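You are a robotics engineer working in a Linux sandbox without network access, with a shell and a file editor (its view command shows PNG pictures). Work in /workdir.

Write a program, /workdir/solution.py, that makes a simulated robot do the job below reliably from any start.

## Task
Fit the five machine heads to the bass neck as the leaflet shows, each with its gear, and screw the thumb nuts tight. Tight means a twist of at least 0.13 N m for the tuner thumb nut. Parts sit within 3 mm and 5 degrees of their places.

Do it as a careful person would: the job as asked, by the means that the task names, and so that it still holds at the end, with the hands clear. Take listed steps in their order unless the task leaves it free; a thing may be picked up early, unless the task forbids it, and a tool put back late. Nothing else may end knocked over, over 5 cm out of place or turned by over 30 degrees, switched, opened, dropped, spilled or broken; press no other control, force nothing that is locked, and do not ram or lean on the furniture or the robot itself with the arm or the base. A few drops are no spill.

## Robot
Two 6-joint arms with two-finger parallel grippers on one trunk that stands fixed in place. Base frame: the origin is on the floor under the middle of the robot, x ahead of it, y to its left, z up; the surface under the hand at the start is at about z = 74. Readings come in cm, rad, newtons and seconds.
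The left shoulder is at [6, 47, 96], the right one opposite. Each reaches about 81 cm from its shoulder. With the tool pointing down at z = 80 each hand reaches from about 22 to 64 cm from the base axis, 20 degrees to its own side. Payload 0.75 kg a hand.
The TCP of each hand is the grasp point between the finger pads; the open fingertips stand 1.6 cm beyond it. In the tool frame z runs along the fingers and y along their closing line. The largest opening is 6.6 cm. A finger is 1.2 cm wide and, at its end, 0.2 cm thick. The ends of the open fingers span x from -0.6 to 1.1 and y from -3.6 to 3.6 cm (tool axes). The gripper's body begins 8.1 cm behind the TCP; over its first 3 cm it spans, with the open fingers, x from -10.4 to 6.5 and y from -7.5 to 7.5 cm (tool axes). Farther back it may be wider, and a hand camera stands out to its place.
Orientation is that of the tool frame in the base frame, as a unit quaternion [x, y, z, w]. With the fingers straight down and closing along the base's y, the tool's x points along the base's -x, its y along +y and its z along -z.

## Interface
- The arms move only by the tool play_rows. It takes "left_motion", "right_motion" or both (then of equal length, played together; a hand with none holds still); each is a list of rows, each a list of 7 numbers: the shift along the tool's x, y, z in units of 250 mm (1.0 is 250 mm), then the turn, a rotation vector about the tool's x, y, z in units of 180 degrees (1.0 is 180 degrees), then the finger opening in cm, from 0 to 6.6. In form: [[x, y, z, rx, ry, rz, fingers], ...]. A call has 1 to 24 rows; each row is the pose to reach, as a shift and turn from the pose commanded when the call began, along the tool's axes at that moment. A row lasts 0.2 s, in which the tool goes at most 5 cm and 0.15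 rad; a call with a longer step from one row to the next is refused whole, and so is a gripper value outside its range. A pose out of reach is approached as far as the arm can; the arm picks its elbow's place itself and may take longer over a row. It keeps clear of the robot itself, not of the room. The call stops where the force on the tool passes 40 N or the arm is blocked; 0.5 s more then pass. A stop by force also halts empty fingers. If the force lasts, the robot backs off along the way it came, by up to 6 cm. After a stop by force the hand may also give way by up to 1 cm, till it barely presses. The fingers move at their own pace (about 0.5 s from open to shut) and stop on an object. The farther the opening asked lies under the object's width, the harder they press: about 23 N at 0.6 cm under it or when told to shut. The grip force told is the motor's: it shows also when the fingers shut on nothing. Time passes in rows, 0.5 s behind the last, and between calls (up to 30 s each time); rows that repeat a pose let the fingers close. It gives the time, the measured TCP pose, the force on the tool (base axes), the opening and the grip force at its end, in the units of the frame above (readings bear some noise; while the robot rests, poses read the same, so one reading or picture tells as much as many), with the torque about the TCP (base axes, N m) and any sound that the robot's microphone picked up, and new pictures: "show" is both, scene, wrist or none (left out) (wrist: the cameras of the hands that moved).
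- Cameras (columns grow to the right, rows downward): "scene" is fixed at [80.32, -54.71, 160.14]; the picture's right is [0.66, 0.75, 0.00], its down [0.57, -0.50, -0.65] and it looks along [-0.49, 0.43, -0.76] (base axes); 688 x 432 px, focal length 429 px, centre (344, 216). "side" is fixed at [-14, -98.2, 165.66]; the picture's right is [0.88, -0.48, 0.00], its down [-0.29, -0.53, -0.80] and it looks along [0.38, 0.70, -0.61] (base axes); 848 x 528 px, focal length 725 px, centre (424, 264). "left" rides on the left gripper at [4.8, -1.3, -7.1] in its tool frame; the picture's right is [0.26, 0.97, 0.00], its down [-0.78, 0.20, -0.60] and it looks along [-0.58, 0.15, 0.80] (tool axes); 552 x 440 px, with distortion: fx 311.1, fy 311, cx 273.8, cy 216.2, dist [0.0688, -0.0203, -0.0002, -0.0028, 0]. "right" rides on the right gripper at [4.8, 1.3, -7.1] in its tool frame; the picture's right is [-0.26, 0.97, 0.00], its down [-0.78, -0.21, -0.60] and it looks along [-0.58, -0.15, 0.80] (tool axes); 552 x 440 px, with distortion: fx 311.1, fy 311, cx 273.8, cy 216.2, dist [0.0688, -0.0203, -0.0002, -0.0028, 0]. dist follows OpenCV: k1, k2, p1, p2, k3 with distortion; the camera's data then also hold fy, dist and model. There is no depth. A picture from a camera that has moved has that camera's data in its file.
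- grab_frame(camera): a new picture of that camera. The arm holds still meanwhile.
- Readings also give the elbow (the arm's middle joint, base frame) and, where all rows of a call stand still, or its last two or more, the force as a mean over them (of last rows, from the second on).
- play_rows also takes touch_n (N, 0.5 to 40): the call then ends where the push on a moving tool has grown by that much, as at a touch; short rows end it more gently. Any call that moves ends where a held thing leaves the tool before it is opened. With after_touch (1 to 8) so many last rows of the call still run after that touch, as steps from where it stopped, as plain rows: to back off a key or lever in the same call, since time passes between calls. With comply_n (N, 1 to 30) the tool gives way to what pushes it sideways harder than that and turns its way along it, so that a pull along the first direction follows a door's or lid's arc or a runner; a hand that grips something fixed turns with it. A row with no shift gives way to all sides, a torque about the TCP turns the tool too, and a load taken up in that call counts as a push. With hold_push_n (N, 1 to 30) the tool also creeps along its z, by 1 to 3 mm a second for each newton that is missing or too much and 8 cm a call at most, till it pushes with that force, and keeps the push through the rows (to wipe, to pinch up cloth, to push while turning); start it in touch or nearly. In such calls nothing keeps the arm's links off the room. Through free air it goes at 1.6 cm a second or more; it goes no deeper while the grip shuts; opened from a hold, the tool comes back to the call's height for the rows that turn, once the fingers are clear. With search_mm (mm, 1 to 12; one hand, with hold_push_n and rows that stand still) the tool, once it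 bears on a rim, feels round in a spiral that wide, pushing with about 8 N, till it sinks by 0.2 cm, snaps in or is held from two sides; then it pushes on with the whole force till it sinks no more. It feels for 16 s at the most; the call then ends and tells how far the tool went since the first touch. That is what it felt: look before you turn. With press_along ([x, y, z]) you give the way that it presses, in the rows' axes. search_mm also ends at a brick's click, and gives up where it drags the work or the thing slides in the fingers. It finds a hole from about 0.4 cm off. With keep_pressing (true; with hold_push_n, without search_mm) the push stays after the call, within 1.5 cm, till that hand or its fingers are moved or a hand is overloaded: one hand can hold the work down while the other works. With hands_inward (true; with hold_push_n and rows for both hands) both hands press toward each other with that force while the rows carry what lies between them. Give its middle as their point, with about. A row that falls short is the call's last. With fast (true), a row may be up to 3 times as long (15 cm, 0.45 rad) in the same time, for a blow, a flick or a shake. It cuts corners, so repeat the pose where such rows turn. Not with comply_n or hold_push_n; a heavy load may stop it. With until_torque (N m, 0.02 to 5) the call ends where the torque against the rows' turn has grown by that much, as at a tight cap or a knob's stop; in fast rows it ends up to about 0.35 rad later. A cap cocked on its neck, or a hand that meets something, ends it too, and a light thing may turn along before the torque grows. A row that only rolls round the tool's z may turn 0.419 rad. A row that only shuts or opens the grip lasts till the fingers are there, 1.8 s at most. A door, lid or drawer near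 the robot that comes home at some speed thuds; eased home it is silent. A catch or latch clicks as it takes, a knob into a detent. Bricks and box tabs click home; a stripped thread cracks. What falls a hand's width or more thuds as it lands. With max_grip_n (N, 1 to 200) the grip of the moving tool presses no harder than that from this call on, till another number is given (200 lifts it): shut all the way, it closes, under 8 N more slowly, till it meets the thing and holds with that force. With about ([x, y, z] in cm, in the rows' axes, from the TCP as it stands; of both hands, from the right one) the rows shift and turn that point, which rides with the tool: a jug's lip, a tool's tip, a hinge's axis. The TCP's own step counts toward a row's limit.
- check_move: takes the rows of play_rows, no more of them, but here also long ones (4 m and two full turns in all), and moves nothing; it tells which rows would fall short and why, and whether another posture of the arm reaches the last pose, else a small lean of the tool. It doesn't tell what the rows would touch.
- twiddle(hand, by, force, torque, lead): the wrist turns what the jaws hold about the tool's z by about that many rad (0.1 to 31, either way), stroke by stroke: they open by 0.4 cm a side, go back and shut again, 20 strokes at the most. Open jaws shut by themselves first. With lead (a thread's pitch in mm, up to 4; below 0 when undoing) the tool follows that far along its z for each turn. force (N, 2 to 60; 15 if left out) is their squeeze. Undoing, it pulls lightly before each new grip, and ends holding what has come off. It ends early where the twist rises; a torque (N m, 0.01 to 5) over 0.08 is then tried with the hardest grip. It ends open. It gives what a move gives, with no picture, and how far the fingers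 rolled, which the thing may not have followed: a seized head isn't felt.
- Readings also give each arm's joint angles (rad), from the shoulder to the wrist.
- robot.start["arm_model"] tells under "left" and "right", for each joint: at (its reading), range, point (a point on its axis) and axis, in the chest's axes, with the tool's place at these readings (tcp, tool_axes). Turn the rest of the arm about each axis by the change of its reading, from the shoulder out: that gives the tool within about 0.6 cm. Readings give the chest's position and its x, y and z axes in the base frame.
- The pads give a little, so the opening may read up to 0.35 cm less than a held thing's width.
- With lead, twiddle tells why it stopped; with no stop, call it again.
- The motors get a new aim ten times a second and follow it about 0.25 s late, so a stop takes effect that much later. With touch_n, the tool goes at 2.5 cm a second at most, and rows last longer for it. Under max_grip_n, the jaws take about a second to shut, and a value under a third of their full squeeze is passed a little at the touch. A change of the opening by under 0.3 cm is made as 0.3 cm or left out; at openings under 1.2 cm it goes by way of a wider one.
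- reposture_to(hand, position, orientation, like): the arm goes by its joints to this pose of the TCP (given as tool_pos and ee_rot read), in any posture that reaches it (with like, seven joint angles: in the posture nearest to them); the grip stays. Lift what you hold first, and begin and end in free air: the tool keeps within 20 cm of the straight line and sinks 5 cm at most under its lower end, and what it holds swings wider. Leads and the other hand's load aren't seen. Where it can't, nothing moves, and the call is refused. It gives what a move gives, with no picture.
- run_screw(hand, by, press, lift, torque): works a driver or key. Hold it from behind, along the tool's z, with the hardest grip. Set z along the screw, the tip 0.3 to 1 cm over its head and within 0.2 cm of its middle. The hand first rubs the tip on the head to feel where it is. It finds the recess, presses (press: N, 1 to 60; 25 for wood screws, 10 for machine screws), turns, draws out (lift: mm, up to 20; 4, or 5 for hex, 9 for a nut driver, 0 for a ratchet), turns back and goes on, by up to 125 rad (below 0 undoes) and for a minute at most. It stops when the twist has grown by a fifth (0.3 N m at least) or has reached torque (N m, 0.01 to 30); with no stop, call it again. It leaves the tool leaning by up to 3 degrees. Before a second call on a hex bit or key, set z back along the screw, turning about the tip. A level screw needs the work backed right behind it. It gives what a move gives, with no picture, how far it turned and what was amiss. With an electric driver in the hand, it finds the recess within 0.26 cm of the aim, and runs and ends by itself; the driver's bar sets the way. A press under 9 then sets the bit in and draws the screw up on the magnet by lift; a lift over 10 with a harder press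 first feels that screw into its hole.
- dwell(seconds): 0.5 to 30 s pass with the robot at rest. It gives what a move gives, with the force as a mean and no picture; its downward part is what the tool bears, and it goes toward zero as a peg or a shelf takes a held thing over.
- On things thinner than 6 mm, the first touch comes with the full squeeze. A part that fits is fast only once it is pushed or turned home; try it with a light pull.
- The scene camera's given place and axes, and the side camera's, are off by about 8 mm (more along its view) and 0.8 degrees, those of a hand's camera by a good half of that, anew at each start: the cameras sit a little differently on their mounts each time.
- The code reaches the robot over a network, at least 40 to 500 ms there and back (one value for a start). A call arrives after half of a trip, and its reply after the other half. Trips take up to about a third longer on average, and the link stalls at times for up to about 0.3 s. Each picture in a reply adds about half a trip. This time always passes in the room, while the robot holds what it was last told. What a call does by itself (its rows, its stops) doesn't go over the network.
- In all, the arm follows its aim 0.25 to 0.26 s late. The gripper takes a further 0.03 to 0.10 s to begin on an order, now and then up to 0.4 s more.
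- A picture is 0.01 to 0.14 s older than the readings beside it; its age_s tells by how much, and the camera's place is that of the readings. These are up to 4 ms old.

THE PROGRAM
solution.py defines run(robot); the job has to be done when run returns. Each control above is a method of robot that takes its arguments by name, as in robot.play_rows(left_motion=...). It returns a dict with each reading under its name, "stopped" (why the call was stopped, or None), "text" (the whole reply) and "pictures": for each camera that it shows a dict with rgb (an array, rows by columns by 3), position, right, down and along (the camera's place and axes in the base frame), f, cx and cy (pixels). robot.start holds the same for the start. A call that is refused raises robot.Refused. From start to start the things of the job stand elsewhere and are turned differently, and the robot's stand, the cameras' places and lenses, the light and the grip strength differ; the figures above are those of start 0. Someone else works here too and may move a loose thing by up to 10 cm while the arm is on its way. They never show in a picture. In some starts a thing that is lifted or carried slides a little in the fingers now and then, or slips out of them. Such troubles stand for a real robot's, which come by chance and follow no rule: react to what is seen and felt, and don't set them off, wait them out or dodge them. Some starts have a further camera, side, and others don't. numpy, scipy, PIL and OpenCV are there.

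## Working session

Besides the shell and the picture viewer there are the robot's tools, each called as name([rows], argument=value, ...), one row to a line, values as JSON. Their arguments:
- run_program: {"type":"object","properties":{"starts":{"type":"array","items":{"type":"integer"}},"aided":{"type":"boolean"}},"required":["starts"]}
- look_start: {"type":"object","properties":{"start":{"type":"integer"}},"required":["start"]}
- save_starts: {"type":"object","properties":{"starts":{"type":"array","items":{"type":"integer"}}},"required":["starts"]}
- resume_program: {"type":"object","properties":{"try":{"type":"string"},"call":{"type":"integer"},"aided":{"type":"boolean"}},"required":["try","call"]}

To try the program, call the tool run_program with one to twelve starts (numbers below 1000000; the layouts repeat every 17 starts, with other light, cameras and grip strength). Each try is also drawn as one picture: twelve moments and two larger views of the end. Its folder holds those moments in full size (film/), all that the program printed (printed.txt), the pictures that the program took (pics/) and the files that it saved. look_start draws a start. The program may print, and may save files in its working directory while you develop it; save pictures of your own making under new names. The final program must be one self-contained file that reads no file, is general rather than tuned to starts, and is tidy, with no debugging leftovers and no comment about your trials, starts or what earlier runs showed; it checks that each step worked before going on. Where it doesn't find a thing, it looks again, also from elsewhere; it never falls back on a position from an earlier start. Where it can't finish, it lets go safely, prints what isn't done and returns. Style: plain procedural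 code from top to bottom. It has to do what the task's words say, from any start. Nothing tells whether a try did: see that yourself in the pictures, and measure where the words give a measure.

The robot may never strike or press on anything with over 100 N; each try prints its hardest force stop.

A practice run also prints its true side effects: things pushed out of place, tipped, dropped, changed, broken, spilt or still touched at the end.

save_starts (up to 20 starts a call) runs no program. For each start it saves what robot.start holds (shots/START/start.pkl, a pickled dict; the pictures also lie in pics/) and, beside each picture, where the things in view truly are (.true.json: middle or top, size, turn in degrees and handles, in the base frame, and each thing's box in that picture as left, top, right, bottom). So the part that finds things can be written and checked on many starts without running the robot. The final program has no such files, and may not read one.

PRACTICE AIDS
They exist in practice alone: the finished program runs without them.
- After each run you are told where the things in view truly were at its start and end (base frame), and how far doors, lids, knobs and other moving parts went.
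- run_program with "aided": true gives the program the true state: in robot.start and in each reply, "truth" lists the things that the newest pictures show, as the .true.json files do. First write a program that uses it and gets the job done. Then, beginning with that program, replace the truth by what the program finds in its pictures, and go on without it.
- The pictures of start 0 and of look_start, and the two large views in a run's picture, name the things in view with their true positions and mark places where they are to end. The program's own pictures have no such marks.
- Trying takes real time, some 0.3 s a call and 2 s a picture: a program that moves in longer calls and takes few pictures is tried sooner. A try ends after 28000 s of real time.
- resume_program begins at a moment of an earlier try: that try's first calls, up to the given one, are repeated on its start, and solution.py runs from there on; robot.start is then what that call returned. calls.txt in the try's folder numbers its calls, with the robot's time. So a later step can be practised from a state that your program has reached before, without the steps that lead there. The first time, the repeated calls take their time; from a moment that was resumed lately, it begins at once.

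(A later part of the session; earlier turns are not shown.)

```bash
cd /workdir && ls -la . src dev exp | head -100 && wc -l src/*.py
```

```text
.:
total 120
drwxr-xr-x 11 agent agent  4096 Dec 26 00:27 .
drwxr-xr-x 22 root  root   4096 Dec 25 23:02 ..
drwxr-xr-x  2 agent agent  4096 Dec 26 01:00 dev
drwxr-xr-x  2 agent agent  4096 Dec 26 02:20 exp
drwxr-xr-x  5 agent agent  4096 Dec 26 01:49 old
drwxr-xr-x  2 agent agent  4096 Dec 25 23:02 pics
drwxr-xr-x 60 agent agent  4096 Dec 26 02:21 runs
drwxr-xr-x 19 agent agent  4096 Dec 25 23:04 shots
-rw-r--r--  1 agent agent 75593 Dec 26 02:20 solution.py
drwxr-xr-x  2 agent agent  4096 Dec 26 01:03 src
drwxr-xr-x  3 agent agent  4096 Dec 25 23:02 start0
drwxr-xr-x  2 agent agent  4096 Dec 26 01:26 v

dev:
total 211640
drwxr-xr-x  2 agent agent      4096 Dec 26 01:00 .
drwxr-xr-x 11 agent agent      4096 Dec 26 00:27 ..
-rw-r--r--  1 agent agent      2362 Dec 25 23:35 Hs.pkl
-rw-r--r--  1 agent agent      2110 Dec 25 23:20 arm.py
-rw-r--r--  1 agent agent  87801979 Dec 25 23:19 ba.pkl
-rw-r--r--  1 agent agent      3156 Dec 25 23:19 ba.py
-rw-r--r--  1 agent agent      2784 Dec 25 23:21 ba2.py
-rw-r--r--  1 agent agent      2362 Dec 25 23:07 base0.py
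-rw-r--r--  1 agent agent       394 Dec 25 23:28 build.py
-rw-r--r--  1 agent agent 128799229 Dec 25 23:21 cal13.pkl
-rw-r--r--  1 agent agent      1641 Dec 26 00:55 feas.py
-rw-r--r--  1 agent agent      4218 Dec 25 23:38 fit0.py
-rw-r--r--  1 agent agent      1233 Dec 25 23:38 headfit.pkl
-rw-r--r--  1 agent agent       546 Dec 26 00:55 init.py
-rw-r--r--  1 agent agent      1075 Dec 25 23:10 kin0.py
-rw-r--r--  1 agent agent      1790 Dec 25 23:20 kin1.py
-rw-r--r--  1 agent agent      1671 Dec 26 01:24 lib.py
-rw-r--r--  1 agent agent      1240 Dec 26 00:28 mock.py
-rw-r--r--  1 agent agent      1121 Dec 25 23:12 plot.py
-rw-r--r--  1 agent agent      1643 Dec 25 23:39 rect.py
-rw-r--r--  1 agent agent       845 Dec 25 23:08 sheet.py
-rw-r--r--  1 agent agent       762 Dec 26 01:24 show.py
-rw-r--r--  1 agent agent       402 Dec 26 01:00 sub.py
-rw-r--r--  1 agent agent      1544 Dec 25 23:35 t1.py
-rw-r--r--  1 agent agent      1894 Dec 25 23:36 t2.py
-rw-r--r--  1 agent agent      1039 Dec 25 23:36 t3.py
-rw-r--r--  1 agent agent      3283 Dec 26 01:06 tools.py
-rw-r--r--  1 agent agent      2726 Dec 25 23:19 vis0.py

exp:
total 92
drwxr-xr-x  2 agent agent 4096 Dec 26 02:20 .
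drwxr-xr-x 11 agent agent 4096 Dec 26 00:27 ..
-rw-r--r--  1 agent agent  486 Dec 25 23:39 e1.py
-rw-r--r--  1 agent agent 1457 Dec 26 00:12 e10.py
-rw-r--r--  1 agent agent  905 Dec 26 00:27 e11.py
-rw-r--r--  1 agent agent  735 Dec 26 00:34 e12.py
-rw-r--r--  1 agent agent 1172 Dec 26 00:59 e13.py
-rw-r--r--  1 agent agent 1048 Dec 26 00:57 e14.py
-rw-r--r--  1 agent agent  562 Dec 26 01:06 e15.py
-rw-r--r--  1 agent agent  890 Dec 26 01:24 e16.py
-rw-r--r--  1 agent agent 1535 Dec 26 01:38 e17.py
-rw-r--r--  1 agent agent  822 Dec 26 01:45 e18.py
-rw-r--r--  1 agent agent 2860 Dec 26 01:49 e19.py
-rw-r--r--  1 agent agent 1876 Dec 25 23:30 e2.py
-rw-r--r--  1 agent agent 2194 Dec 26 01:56 e20.py
-rw-r--r--  1 agent agent 3064 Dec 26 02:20 e21.py
-rw-r--r--  1 agent agent 1563 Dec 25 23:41 e3.py
-rw-r--r--  1 agent agent 1785 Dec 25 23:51 e4.py
-rw-r--r--  1 agent agent  894 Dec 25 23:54 e5.py
-rw-r--r--  1 agent agent  611 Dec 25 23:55 e6.py
-rw-r--r--  1 agent agent 2401 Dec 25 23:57 e7.py
-rw-r--r--  1 agent agent 1584 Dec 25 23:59 e8.py
-rw-r--r--  1 agent agent 1876 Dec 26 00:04 e9.py

src:
total 96
drwxr-xr-x  2 agent agent 4096 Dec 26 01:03 .
drwxr-xr-x 11 agent agent 4096 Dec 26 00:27 ..
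-rw-r--r--  1 agent agent 2552 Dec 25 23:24 10_math.py
-rw-r--r--  1 agent agent 6729 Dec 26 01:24 20_arm.py
-rw-r--r--  1 agent agent 3293 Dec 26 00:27 30_camera.py
-rw-r--r--  1 agent agent 8546 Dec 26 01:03 35_room.py
-rw-r--r--  1 agent agent 5778 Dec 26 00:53 40_holes.py
-rw-r--r--  1 agent agent 4531 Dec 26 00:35 45_survey.py
-rw-r--r--  1 agent agent 9273 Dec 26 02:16 50_shapes.py
-rw-r--r--  1 agent agent 9475 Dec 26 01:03 55_find.py
-rw-r--r--  1 agent agent 7565 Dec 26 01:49 60_grasps.py
-rw-r--r--  1 agent agent 7391 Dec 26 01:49 65_handle.py
-rw-r--r--  1 agent agent 3565 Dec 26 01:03 80_job.py
  100 src/10_math.py
  159 src/20_arm.py
   80 src/30_camera.py
  177 src/35_room.py
  114 src/40_holes.py
   92 src/45_survey.py
  164 src/50_shapes.py
  183 src/55_find.py
  130 src/60_grasps.py
  168 src/65_handle.py
   72 src/80_job.py
 1439 total
```

```bash
cd /workdir && cat src/10_math.py src/20_arm.py src/30_camera.py src/35_room.py
```

```text
"""Fit five machine heads, their gears and their thumb nuts to the bass neck.

Lengths are in cm. Places are given in the board's frame: its origin is on the floor under
the middle of the work board, x runs across the board away from the robot, y along it toward
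the headstock, z up. Each arm is calibrated against the holes in the headstock and the racks.
"""
from types import SimpleNamespace

import cv2
import numpy as np
from scipy import ndimage
from scipy.spatial.transform import Rotation

inv, norm = np.linalg.inv, np.linalg.norm
UP = np.array([0.0, 0.0, 1.0])
DOWN = np.diag([-1.0, 1.0, -1.0])
job = SimpleNamespace()


class Trouble(Exception):
    """A step that did not work."""


# ---------------------------------------------------------------- poses

def turn(vector):
    return cv2.Rodrigues(np.asarray(vector, float))[0]


def turn_of(R):
    return Rotation.from_matrix(R[..., :3, :3]).as_rotvec()


def rot_x(a):
    return turn([a, 0, 0])


def rot_y(a):
    return turn([0, a, 0])


def rot_z(a):
    return turn([0, 0, a])


def unit(v):
    return np.asarray(v, float) / norm(v, axis=-1, keepdims=True)


def wrap(a):
    return (a + np.pi) % (2 * np.pi) - np.pi


def pose(R=np.eye(3), p=(0, 0, 0)):
    T = np.eye(4)
    T[:3, :3], T[:3, 3] = R, p
    return T


def shifted(T, by):
    return pose(p=by) @ T


def turned(T, vector, about):
    R = turn(vector)
    return pose(R, about - R @ about) @ T


def nudged(T, x):
    """T moved in its own axes by a shift x[:3] and a turn x[3:]."""
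    return T @ pose(turn(x[3:6]), x[:3])


def apply(T, points):
    return np.asarray(points, float) @ T[:3, :3].T + T[:3, 3]


def blend(A, B, share):
    R = turn(turn_of(B[:3, :3] @ A[:3, :3].T) * share) @ A[:3, :3]
    return pose(R, A[:3, 3] + (B[:3, 3] - A[:3, 3]) * share)


def gap(A, B):
    """Distance and angle between two poses."""
    cos = (np.trace(A[:3, :3].T @ B[:3, :3]) - 1) / 2
    return norm(A[:3, 3] - B[:3, 3]), np.arccos(np.clip(cos, -1, 1))


def solve(residual, x, spread, scale, rounds=4):
    """Robust least squares with a Gaussian prior about zero; gives x and its information."""
    x, prior = np.array(x, float), np.diag(1 / np.square(spread))
    for _ in range(rounds):
        r = residual(x)
        J = np.stack([(residual(x + 1e-5 * e) - r) / 1e-5 for e in np.eye(len(x))], 1) / scale
        w = 1 / (1 + (r / (2 * scale)) ** 2)
        information = J.T @ (J * w[:, None]) + prior
        x -= np.linalg.solve(information, J.T @ (w * r / scale) + prior @ x)
    return x, information


# ---------------------------------------------------------------- the arms

SIDE = {"left": -1, "right": 1}
OTHER = {"left": "right", "right": "left"}
UPPER_ARM, FOREARM, HAND, ELBOW_OFFSET = 30.59, 30.0, 19.975, 0.1974
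LOWEST = np.array([-2.95, -1.7, 0.42, -2.95, 0.16, -2.98])
HIGHEST = np.array([2.95, 1.2, 2.98, 2.95, 2.14, 2.98])
FRICTION = np.array([4.5, 14.0, 2.0, 1.0, 0.5, 2.5]) / 1000   # rad by which a joint trails its aim
WIDE = 6.6


def shoulder(hand):
    return np.array([6.0, -47.0 * SIDE[hand], 96.0])


def links(hand, q):
    """Axis and place of each joint, and the tool's pose, in the base frame."""
    s, start = SIDE[hand], shoulder(hand)
    A = rot_z(s * q[0])
    elbow = start + A @ rot_y(q[1] + ELBOW_OFFSET)[:, 2] * UPPER_ARM
    B = A @ rot_y(q[1] + q[2])
    wrist = elbow + B[:, 2] * FOREARM
    C = B @ rot_z(s * q[3])
    R = C @ rot_y(q[4]) @ rot_z(s * q[5])
    axes = np.array([s * UP, A[:, 1], A[:, 1], s * B[:, 2], C[:, 1], s * R[:, 2]])
    return axes, np.array([start, start, elbow, wrist, wrist, wrist]), pose(R, wrist + R[:, 2] * HAND)


def forward(hand, q):
    return links(hand, q)[2]


def jacobian(hand, q):
    axes, places, T = links(hand, q)
    return np.vstack([np.cross(axes, T[:3, 3] - places).T, axes.T])


def inverse(hand, T):
    """Joint angles for one or many tool poses in the base frame; a stretched arm if too far."""
    s = SIDE[hand]
    w = T[..., :3, 3] - T[..., :3, 2] * HAND - shoulder(hand)
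    d = norm(w, axis=-1)
    swing, slope = np.arctan2(w[..., 1], w[..., 0]), np.arccos(w[..., 2] / d)
    a = np.arccos(np.clip((UPPER_ARM ** 2 + d * d - FOREARM ** 2) / (2 * UPPER_ARM * d), -1, 1))
    b = np.arccos(np.clip((FOREARM ** 2 + d * d - UPPER_ARM ** 2) / (2 * FOREARM * d), -1, 1))
    forearm = Rotation.from_euler("ZY", np.stack([swing, slope + b], -1)).as_matrix()
    M = np.swapaxes(forearm, -1, -2) @ T[..., :3, :3]
    return np.stack([s * swing, slope - a - ELBOW_OFFSET, a + b + ELBOW_OFFSET,
                     s * np.arctan2(M[..., 1, 2], M[..., 0, 2]), np.arccos(np.clip(M[..., 2, 2], -1, 1)),
                     s * np.arctan2(M[..., 2, 1], -M[..., 2, 0])], -1)


def slack(q):
    """How far the joint nearest to the end of its useful range is from it."""
    return (np.minimum(q - LOWEST, HIGHEST - q) * [1, 1.5, 1, 1, 1, 1]).min(-1)


def true_pose(hand, q, calibration=None):
    """Where the tool truly is on the board when its joints read q."""
    c = job.arm[hand].calibration if calibration is None else calibration
    return shifted(forward(hand, q + c[:6]), -c[12:15])


def joints_for(hand, T):
    """The joint readings that truly put the tool at T."""
    c = job.arm[hand].calibration
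    return inverse(hand, shifted(T, c[12:15])) - c[:6]


def tool(hand):
    return true_pose(hand, job.arm[hand].q)


def note(reply):
    job.reply = reply
    for hand, arm in job.arm.items():
        arm.read = pose(Rotation.from_quat(reply[hand + "_ee_rot"]).as_matrix(), reply[hand + "_tool_pos"])
        arm.joints = np.delete(reply[hand + "_joint angles"], 2)
        arm.q, arm.width = reading(hand, arm.read), reply[hand + "_width"]
        arm.force, arm.moment = np.array(reply[hand + "_contact_force"]), np.array(reply[hand + "_moment"])


def reading(hand, T):
    """The joint angles of a pose that the arm has just read, with its wrist bent as it is."""
    q = inverse(hand, T)
    if job.arm[hand].joints[4] < 0:
        q[3:] = wrap(q[3] + np.pi), -q[4], wrap(q[5] + np.pi)
    return q


def play(hand, aims, openings=None, **options):
    """Send tool aims (base frame) as rows. Gives the reason if the robot stopped."""
    arm = job.arm[hand]
    openings = np.broadcast_to(arm.opening if openings is None else openings, len(aims))
    show, done = options.pop("show", None), 0
    while done < len(aims):
        rows = []
        for aim, opening in zip(aims[done:done + 24], openings[done:]):
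            D = inv(arm.aim) @ aim
            if norm(turn_of(D)) > 2.6:
                break
            rows.append([round(float(v), 8) for v in (*D[:3, 3] / 25, *turn_of(D) / np.pi, opening)])
        done += len(rows)
        if show and done == len(aims):
            options["show"] = show
        note(job.robot.play_rows(**{hand + "_motion": rows}, **options))
        arm.aim, arm.opening = aims[done - 1], rows[-1][6]
        if job.reply["stopped"] or "out of reach" in job.reply["text"]:
            arm.aim, arm.bias = arm.read, np.zeros(6)
            return job.reply["stopped"] or "out of reach"
    return None


def aims_for(hand, path):
    """Aims that lead through these joint readings, each joint ahead by its friction and its usual miss."""
    arm = job.arm[hand]
    last, aims = arm.q.copy(), []
    for q in path:
        moves = abs(q - last) > 0.0003
        arm.way[moves], last[moves] = np.sign(q - last)[moves], q[moves]
        aim, before = forward(hand, q + arm.bias + arm.way * FRICTION), aims[-1] if aims else arm.aim
        steps = int(max(gap(before, aim) / np.array([4.8, 0.145]))) + 1
        aims += [blend(before, aim, (k + 1) / steps) for k in range(steps)]
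    return aims


def follow(hand, path, opening=None, learn=0.6, **options):
    """Go through joint readings and learn from the miss at the end. Gives the reason if the robot stopped."""
    arm, aims = job.arm[hand], aims_for(hand, path)
    q0 = arm.q  # DEV
    stopped = play(hand, aims + aims[-1:], opening, **options)
    LOG.append(dict(tag='follow', hand=hand, n=job.robot.n, q0=q0, path=np.array(path), aims=inverse(hand, np.array(aims)), q=arm.q, way=arm.way.copy(), bias=arm.bias.copy(), stopped=stopped, held=bool(arm.part), force=arm.force))  # DEV
    if not stopped:
        J = jacobian(hand, arm.q) * np.repeat([1, 10], 3)[:, None]
        miss = np.linalg.solve(J.T @ J + np.eye(6), J.T @ J @ wrap(path[-1] - arm.q))
        arm.bias = np.clip(arm.bias + learn * miss, -0.04, 0.04)
    return stopped


def between(start, goal, step):
    n = int(max(gap(start, goal) / np.array([step, 0.05 * step]))) + 1
    return np.array([blend(start, goal, (k + 1) / n) for k in range(n)])


def move(hand, goal, step=1.0, opening=None, learn=0.6, **options):
    """Move the tool straight to the goal."""
    path = joints_for(hand, between(tool(hand), goal, step))
    if abs(np.diff(np.vstack([job.arm[hand].q, path]), axis=0)).max() > 1:
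        raise Trouble("the %s arm can't go straight there" % hand)
    stopped = follow(hand, path, opening, learn, **options)
    if stopped:
        raise Trouble("the %s hand was stopped: %s" % (hand, stopped))


def set_fingers(hand, opening, **options):
    play(hand, [job.arm[hand].aim] * 2, opening, **options)
    return job.arm[hand].width


# ---------------------------------------------------------------- pictures

def nominal_mount(hand):
    s = SIDE[hand]
    axes = [[-s * 0.2563, -0.776, -0.5766], [0.9666, -s * 0.2056, -s * 0.1527], [0, -0.5966, 0.8026]]
    return pose(Rotation.from_matrix(axes).as_matrix(), [4.8, 1.3 * s, -7.05])


MOUNT = {hand: nominal_mount(hand) for hand in SIDE}
MAT_TINT = (0.65, -0.08)


def tints(rgb):
    """How much redder and how much bluer than green each pixel is."""
    level = np.log(rgb.astype(np.float32) + 6)
    return level[..., 0] - level[..., 1], level[..., 2] - level[..., 1]


def as_view(hand, picture):
    """A hand camera's picture together with the joint readings that belong to it."""
    arm = job.arm[hand]
    axes = Rotation.from_matrix(np.stack([picture[k] for k in ("right", "down", "along")], 1)).as_matrix()
    q = reading(hand, pose(axes @ MOUNT[hand][:3, :3].T, arm.read[:3, 3]))
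    K = np.array([[picture["f"], 0, picture["cx"]], [0, picture["fy"], picture["cy"]], [0, 0, 1]])
    rgb = np.asarray(picture["rgb"], np.uint8)
    red, blue = tints(cv2.resize(rgb, None, fx=0.2, fy=0.2, interpolation=cv2.INTER_AREA))
    mat = (red > 0.4) & (abs(blue) < 0.22)
    if mat.mean() > 0.1:
        arm.casts.append([np.median(red[mat]) - MAT_TINT[0], 0, np.median(blue[mat]) - MAT_TINT[1]])
    return SimpleNamespace(hand=hand, q=q, width=arm.width, K=K, dist=np.array(picture["dist"], float), rgb=rgb, maps={},
                           gains=np.exp(-np.median(arm.casts[-15:], 0)).astype(np.float32),
                           other=(job.arm[OTHER[hand]].q, job.arm[OTHER[hand]].width))


def snap(hand):
    play(hand, [job.arm[hand].aim], show="wrist")
    return as_view(hand, job.reply["pictures"][hand])


def mount(hand, calibration=None):
    c = job.arm[hand].calibration if calibration is None else calibration
    return nudged(MOUNT[hand], c[6:12])


def camera(view, calibration=None):
    return true_pose(view.hand, view.q, calibration) @ mount(view.hand, calibration)


def project(view, points):
    """Pixels of points given in the camera's frame."""
    depth = np.maximum(points[..., 2], 0.3)
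    x, y = points[..., 0] / depth, points[..., 1] / depth
    k1, k2, p1, p2 = view.dist[:4]
    r = np.minimum(x * x + y * y, 2.0)
    g = 1 + k1 * r + k2 * r * r
    flat = np.stack([x * g + 2 * p1 * x * y + p2 * (r + 2 * x * x), y * g + p1 * (r + 2 * y * y) + 2 * p2 * x * y], -1)
    return flat * np.diag(view.K)[:2] + view.K[:2, 2]


def on_level(view, C, pixels, z):
    """Where the rays through these pixels meet the level z."""
    flat = cv2.undistortPoints(np.asarray(pixels, float).reshape(-1, 1, 2), view.K, view.dist)[:, 0]
    rays = np.c_[flat, np.ones(len(flat))] @ C[:3, :3].T
    return C[:3, 3] + rays * ((z - C[2, 3]) / np.minimum(rays[:, 2], -0.02))[:, None]


def in_frame(view, pixels, margin=3):
    return ((pixels > margin) & (pixels < np.array(view.rgb.shape[1::-1]) - 1 - margin)).all(-1)


def sample(image, pixels):
    pixels = pixels.astype(np.float32)
    return cv2.remap(image, pixels[..., 0], pixels[..., 1], cv2.INTER_LINEAR, borderMode=cv2.BORDER_REPLICATE)


def circle(radius, n, z=0.0):
    a = np.arange(n) * 2 * np.pi / n
    return np.stack([radius * np.cos(a), radius * np.sin(a), np.full(n, z)], 1)


# ---------------------------------------------------------------- keeping clear

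def box(low, high):
    low, high = np.array(low, float), np.array(high, float)
    return SimpleNamespace(T=pose(p=(low + high) / 2), half=(high - low) / 2, round=False)


def rod(start, end, radius):
    start, end = np.array(start, float), np.array(end, float)
    R = Rotation.align_vectors([end - start], [UP])[0].as_matrix()
    return SimpleNamespace(T=pose(R, (start + end) / 2), half=np.array([radius, radius, norm(end - start) / 2]), round=True)


def placed(T, solids):
    return [SimpleNamespace(T=T @ s.T, half=s.half, round=s.round) for s in solids]


def distance(solids, points, enough=6.0):
    """How far each point is from the nearest solid, up to enough; below zero inside one."""
    flat = points.reshape(-1, 3).astype(np.float32)
    least = np.full(len(flat), enough, np.float32)
    low, high = flat.min(0, initial=1e6) - enough, flat.max(0, initial=-1e6) + enough
    for s in solids:
        reach = abs(s.T[:3, :3]) @ s.half
        if (s.T[:3, 3] - reach < high).all() and (s.T[:3, 3] + reach > low).all():
            x, y, z = abs(s.T[:3, :3].T.astype(np.float32) @ (flat - s.T[:3, 3].astype(np.float32)).T)
            a, b, c = s.half.astype(np.float32)
            x, y, z = (np.hypot(x, y) - a, -enough, z - c) if s.round else (x - a, y - b, z - c)
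            outside = np.sqrt(np.maximum(x, 0) ** 2 + np.maximum(y, 0) ** 2 + np.maximum(z, 0) ** 2)
            least = np.minimum(least, outside + np.minimum(np.maximum(np.maximum(x, y), z), 0))
    return least.reshape(points.shape[:-1])


TABLE_TOP, MAT_TOP, RACK_TOP, NECK_TOP = 74.0, 75.3, 78.7, 79.2
PEGS = [np.array([-6.2, -3.5 - 5.6 * k, 76.1]) for k in range(5)]
BENCH = [box([-22, -200, 50], [200, 200, TABLE_TOP]), box([-17, -53, 60], [17, 53, MAT_TOP])]
NECK = [rod([3.95, y, NECK_TOP + 0.1 - r], [3.95, y + length, NECK_TOP + 0.1 - r], r)
        for y, length, r in [(-12, 16, 2.7), (-24, 12, 2.9), (-36, 12, 3.2), (-53, 17, 3.7)]] + [
    box([0.3, -1.4, 75], [7.6, 1.4, 78.8]), box([0, 4, 77.5], [7.6, 6, NECK_TOP]), box([-1.2, 6, 77.5], [8.7, 14, NECK_TOP]),
    box([-0.7, 14, 77.5], [8.7, 22, NECK_TOP]), rod([3.6, 22.3, 75], [3.6, 22.3, NECK_TOP], 4.3)]
RACKS = [box([-6.1, 38.6, 75], [-1.9, 51.3, RACK_TOP]), box([9.9, 31.4, 75], [14.1, 51.3, RACK_TOP])]
LEAFLET, CLOTH = box([18, -25, 74], [45, 25, 100]), box([19, 25, 74], [45, 70, 80])
WOOD = BENCH[1:] + NECK[4:] + RACKS
FURNITURE = BENCH + NECK + RACKS + [LEAFLET, CLOTH] + [rod(peg - UP, peg + 0.3 * UP, 0.6) for peg in PEGS]
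STAND = [box([-30, -70, 0], [16, 70, 89.3]), rod([0, 0, 89], [0, 0, 180], 7)] + [   # the robot's own, in the base frame
    rod(shoulder(hand) - 8 * UP, shoulder(hand) + 4 * UP, 9) for hand in SIDE]
CLUTTER = box([-22, -60, 74], [18, 70, 81.8])   # all that may lie on the bench

# A finger in the tool's frame, from its tip back: z, least x, greatest x, thickness.
FINGER = np.array([[1.62, -0.12, 0.9, 0.17], [0, -0.8, 1.35, 0.68], [-2, -1.55, 1.95, 1.45],
                   [-4, -2.3, 2.55, 2.1], [-5.4, -2.7, 3.3, 2.25], [-6.3, -2.5, 3.1, 2.25]])
LEVELS = np.array([1.62, 1.1, 0.5, -0.2, -1, -2, -3, -4, -5.4, -6.3])
# The fingers' rail, the camera, the motor's housing and the wrist.
BODY = [box([-3.5, -7.6, -9.5], [2.7, 7.6, -7.3]), box([2.7, -2.5, -9], [6.7, 2.5, -6.6]),
        box([-11, -2.5, -13.7], [-3.5, 2.5, -9.3]), box([-4, -4, -22], [4, 4, -9.5])]


def corners(xs, ys, zs):
    return np.array([[x, y, z] for x in xs for y in ys for z in zs], float)


def skin(solids, spacing):
    """Points on the surface of these solids."""
    points = []
    for s in solids:
        grid = corners(*[np.linspace(-1, 1, int(2 * half / spacing) + 2) for half in s.half])
        grid = grid[abs(grid).max(1) == 1]
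        if s.round:
            grid[:, :2] *= (abs(grid[:, :2]).max(1) / (norm(grid[:, :2], axis=1) + 1e-9))[:, None]
        points.append(apply(s.T, grid * s.half))
    return np.vstack(points)


BODY_POINTS = np.vstack([skin(BODY[:3], 2.3), skin(BODY[3:], 6)])


def finger(side, opening, levels=LEVELS):
    rows = np.stack([np.interp(-levels, -FINGER[:, 0], column) for column in FINGER.T], 1)
    return np.array([[low + (high - low) * x, side * (opening / 2 + y * thick), z]
                     for z, low, high, thick in rows for x in (0, 0.5, 1) for y in (0, 1)])


def gripper_points(opening):
    return np.vstack([finger(-1, opening), finger(1, opening), BODY_POINTS])


def hand_points(hand, opening):
    """Points on the gripper and on what it holds."""
    arm = job.arm[hand]
    held = [apply(arm.hold, skin(arm.part.shape.solids, 1.0))] if arm.part else []
    return np.vstack([gripper_points(opening)] + held)


def gripper_solids(opening):
    rings = [finger(side, opening).reshape(len(LEVELS), -1, 3) for side in (-1, 1)]
    return BODY + [box(f[k:k + 2].min((0, 1)), f[k:k + 2].max((0, 1))) for f in rings for k in range(len(LEVELS) - 1)]


def arm_solids(hand):
    arm = job.arm[hand]
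    start, _, elbow, wrist = links(hand, arm.q + arm.calibration[:6])[1][:4] - arm.calibration[12:15] + [0, 0, 1e-6]
    held = placed(arm.hold, arm.part.shape.solids) if arm.part else []
    return [rod(start, elbow, 4.5), rod(elbow, wrist, 4.5)] + placed(tool(hand), gripper_solids(arm.width) + held)


def part_solids(but=None):
    """The parts that no hand holds."""
    free = [p for p in job.parts if p is not but and all(p is not arm.part for arm in job.arm.values())]
    return [s for p in free for s in placed(p.T, p.shape.solids)]


def obstacles(but=None):
    board = np.mean([arm.calibration[12:15] for arm in job.arm.values()], 0)
    return FURNITURE + placed(pose(p=-board), STAND) + part_solids(but)


def room(poses, points, solids):
    """For each tool pose, how much room these points of the tool have; those farther back need more."""
    places = points @ np.swapaxes(poses[:, :3, :3], 1, 2) + poses[:, None, :3, 3]
    return (distance(solids, places) - 0.08 * np.clip(1.62 - points[:, 2], 0, 15)).min(1)


def joint_way(a, b):
    n = int(abs(b - a).max() / 0.05) + 1
    return a + (b - a) * (np.arange(1, n + 1) / n)[:, None]


def thinned(hand, path):
    """As few of these joint readings as the longest row allows."""
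    kept, poses, last, q = [], [forward(hand, q) for q in path], job.arm[hand].read, job.arm[hand].q
    for k, T in enumerate(poses):
        if k == len(path) - 1 or max(*gap(last, poses[k + 1]) / np.array([4.2, 0.125]), *abs(path[k + 1] - q) / 0.25) > 1:
            kept.append(path[k])
            last, q = T, path[k]
    return kept


def way_out(hand, q, rise, back):
    """Joint readings from q upward, and then back toward the shoulder."""
    T = true_pose(hand, q)
    home = unit((shoulder(hand) - forward(hand, q)[:3, 3]) * [1, 1, 0])
    shares = np.linspace(0, 1, int(rise + back) + 1)[1:, None]
    offsets = rise * np.sqrt(shares) * UP + back * shares ** 2 * home
    return np.vstack([q] + [joints_for(hand, shifted(T, by)) for by in offsets])


def travel(hand, goal, opening=None, **options):
    """Go to the goal, over whatever lies between."""
    arm = job.arm[hand]
    points = hand_points(hand, max(arm.width, opening or 0))
    ends = [arm.q, joints_for(hand, goal)]
    near = obstacles() + arm_solids(OTHER[hand])
    need = min(1.0, *room(np.array([tool(hand), goal]), points, near) - 0.15)
    short = gap(tool(hand), goal)[0] < 8
    for rise, back in [(0, 0), (3, 0), (6, 0), (6, 4), (10, 0), (10, 6), (15, 4), (15, 12), (5, 15), (22, 12)]:
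        outs = [way_out(hand, q, rise, back) for q in ends]
        if any(slack(out).min() < min(slack(out[0]) - 0.01, 0) or abs(np.diff(out, axis=0)).max(initial=0) > 0.6 for out in outs):
            continue
        across = joint_way(outs[0][-1], outs[1][-1])
        path = np.vstack([outs[0][1:], across, outs[1][-2::-1]])
        over = np.array([true_pose(hand, q) for q in across[::2]])
        if (short or room(over, points, [CLUTTER]).min() > 0.5) and \
                room(np.array([true_pose(hand, q) for q in path]), points, near).min() > need:
            stopped = follow(hand, thinned(hand, path), opening, **options)
            if stopped:
                raise Trouble("the %s hand was stopped: %s" % (hand, stopped))
            return
    raise Trouble("no free way for the %s hand" % hand)


def park(hand):
    s = SIDE[hand]
    goal = true_pose(hand, inverse(hand, pose(rot_z(s * 0.3) @ DOWN, [27, -s * 42, 100])))
    if gap(tool(hand), goal)[0] > 3:
        travel(hand, goal)
```

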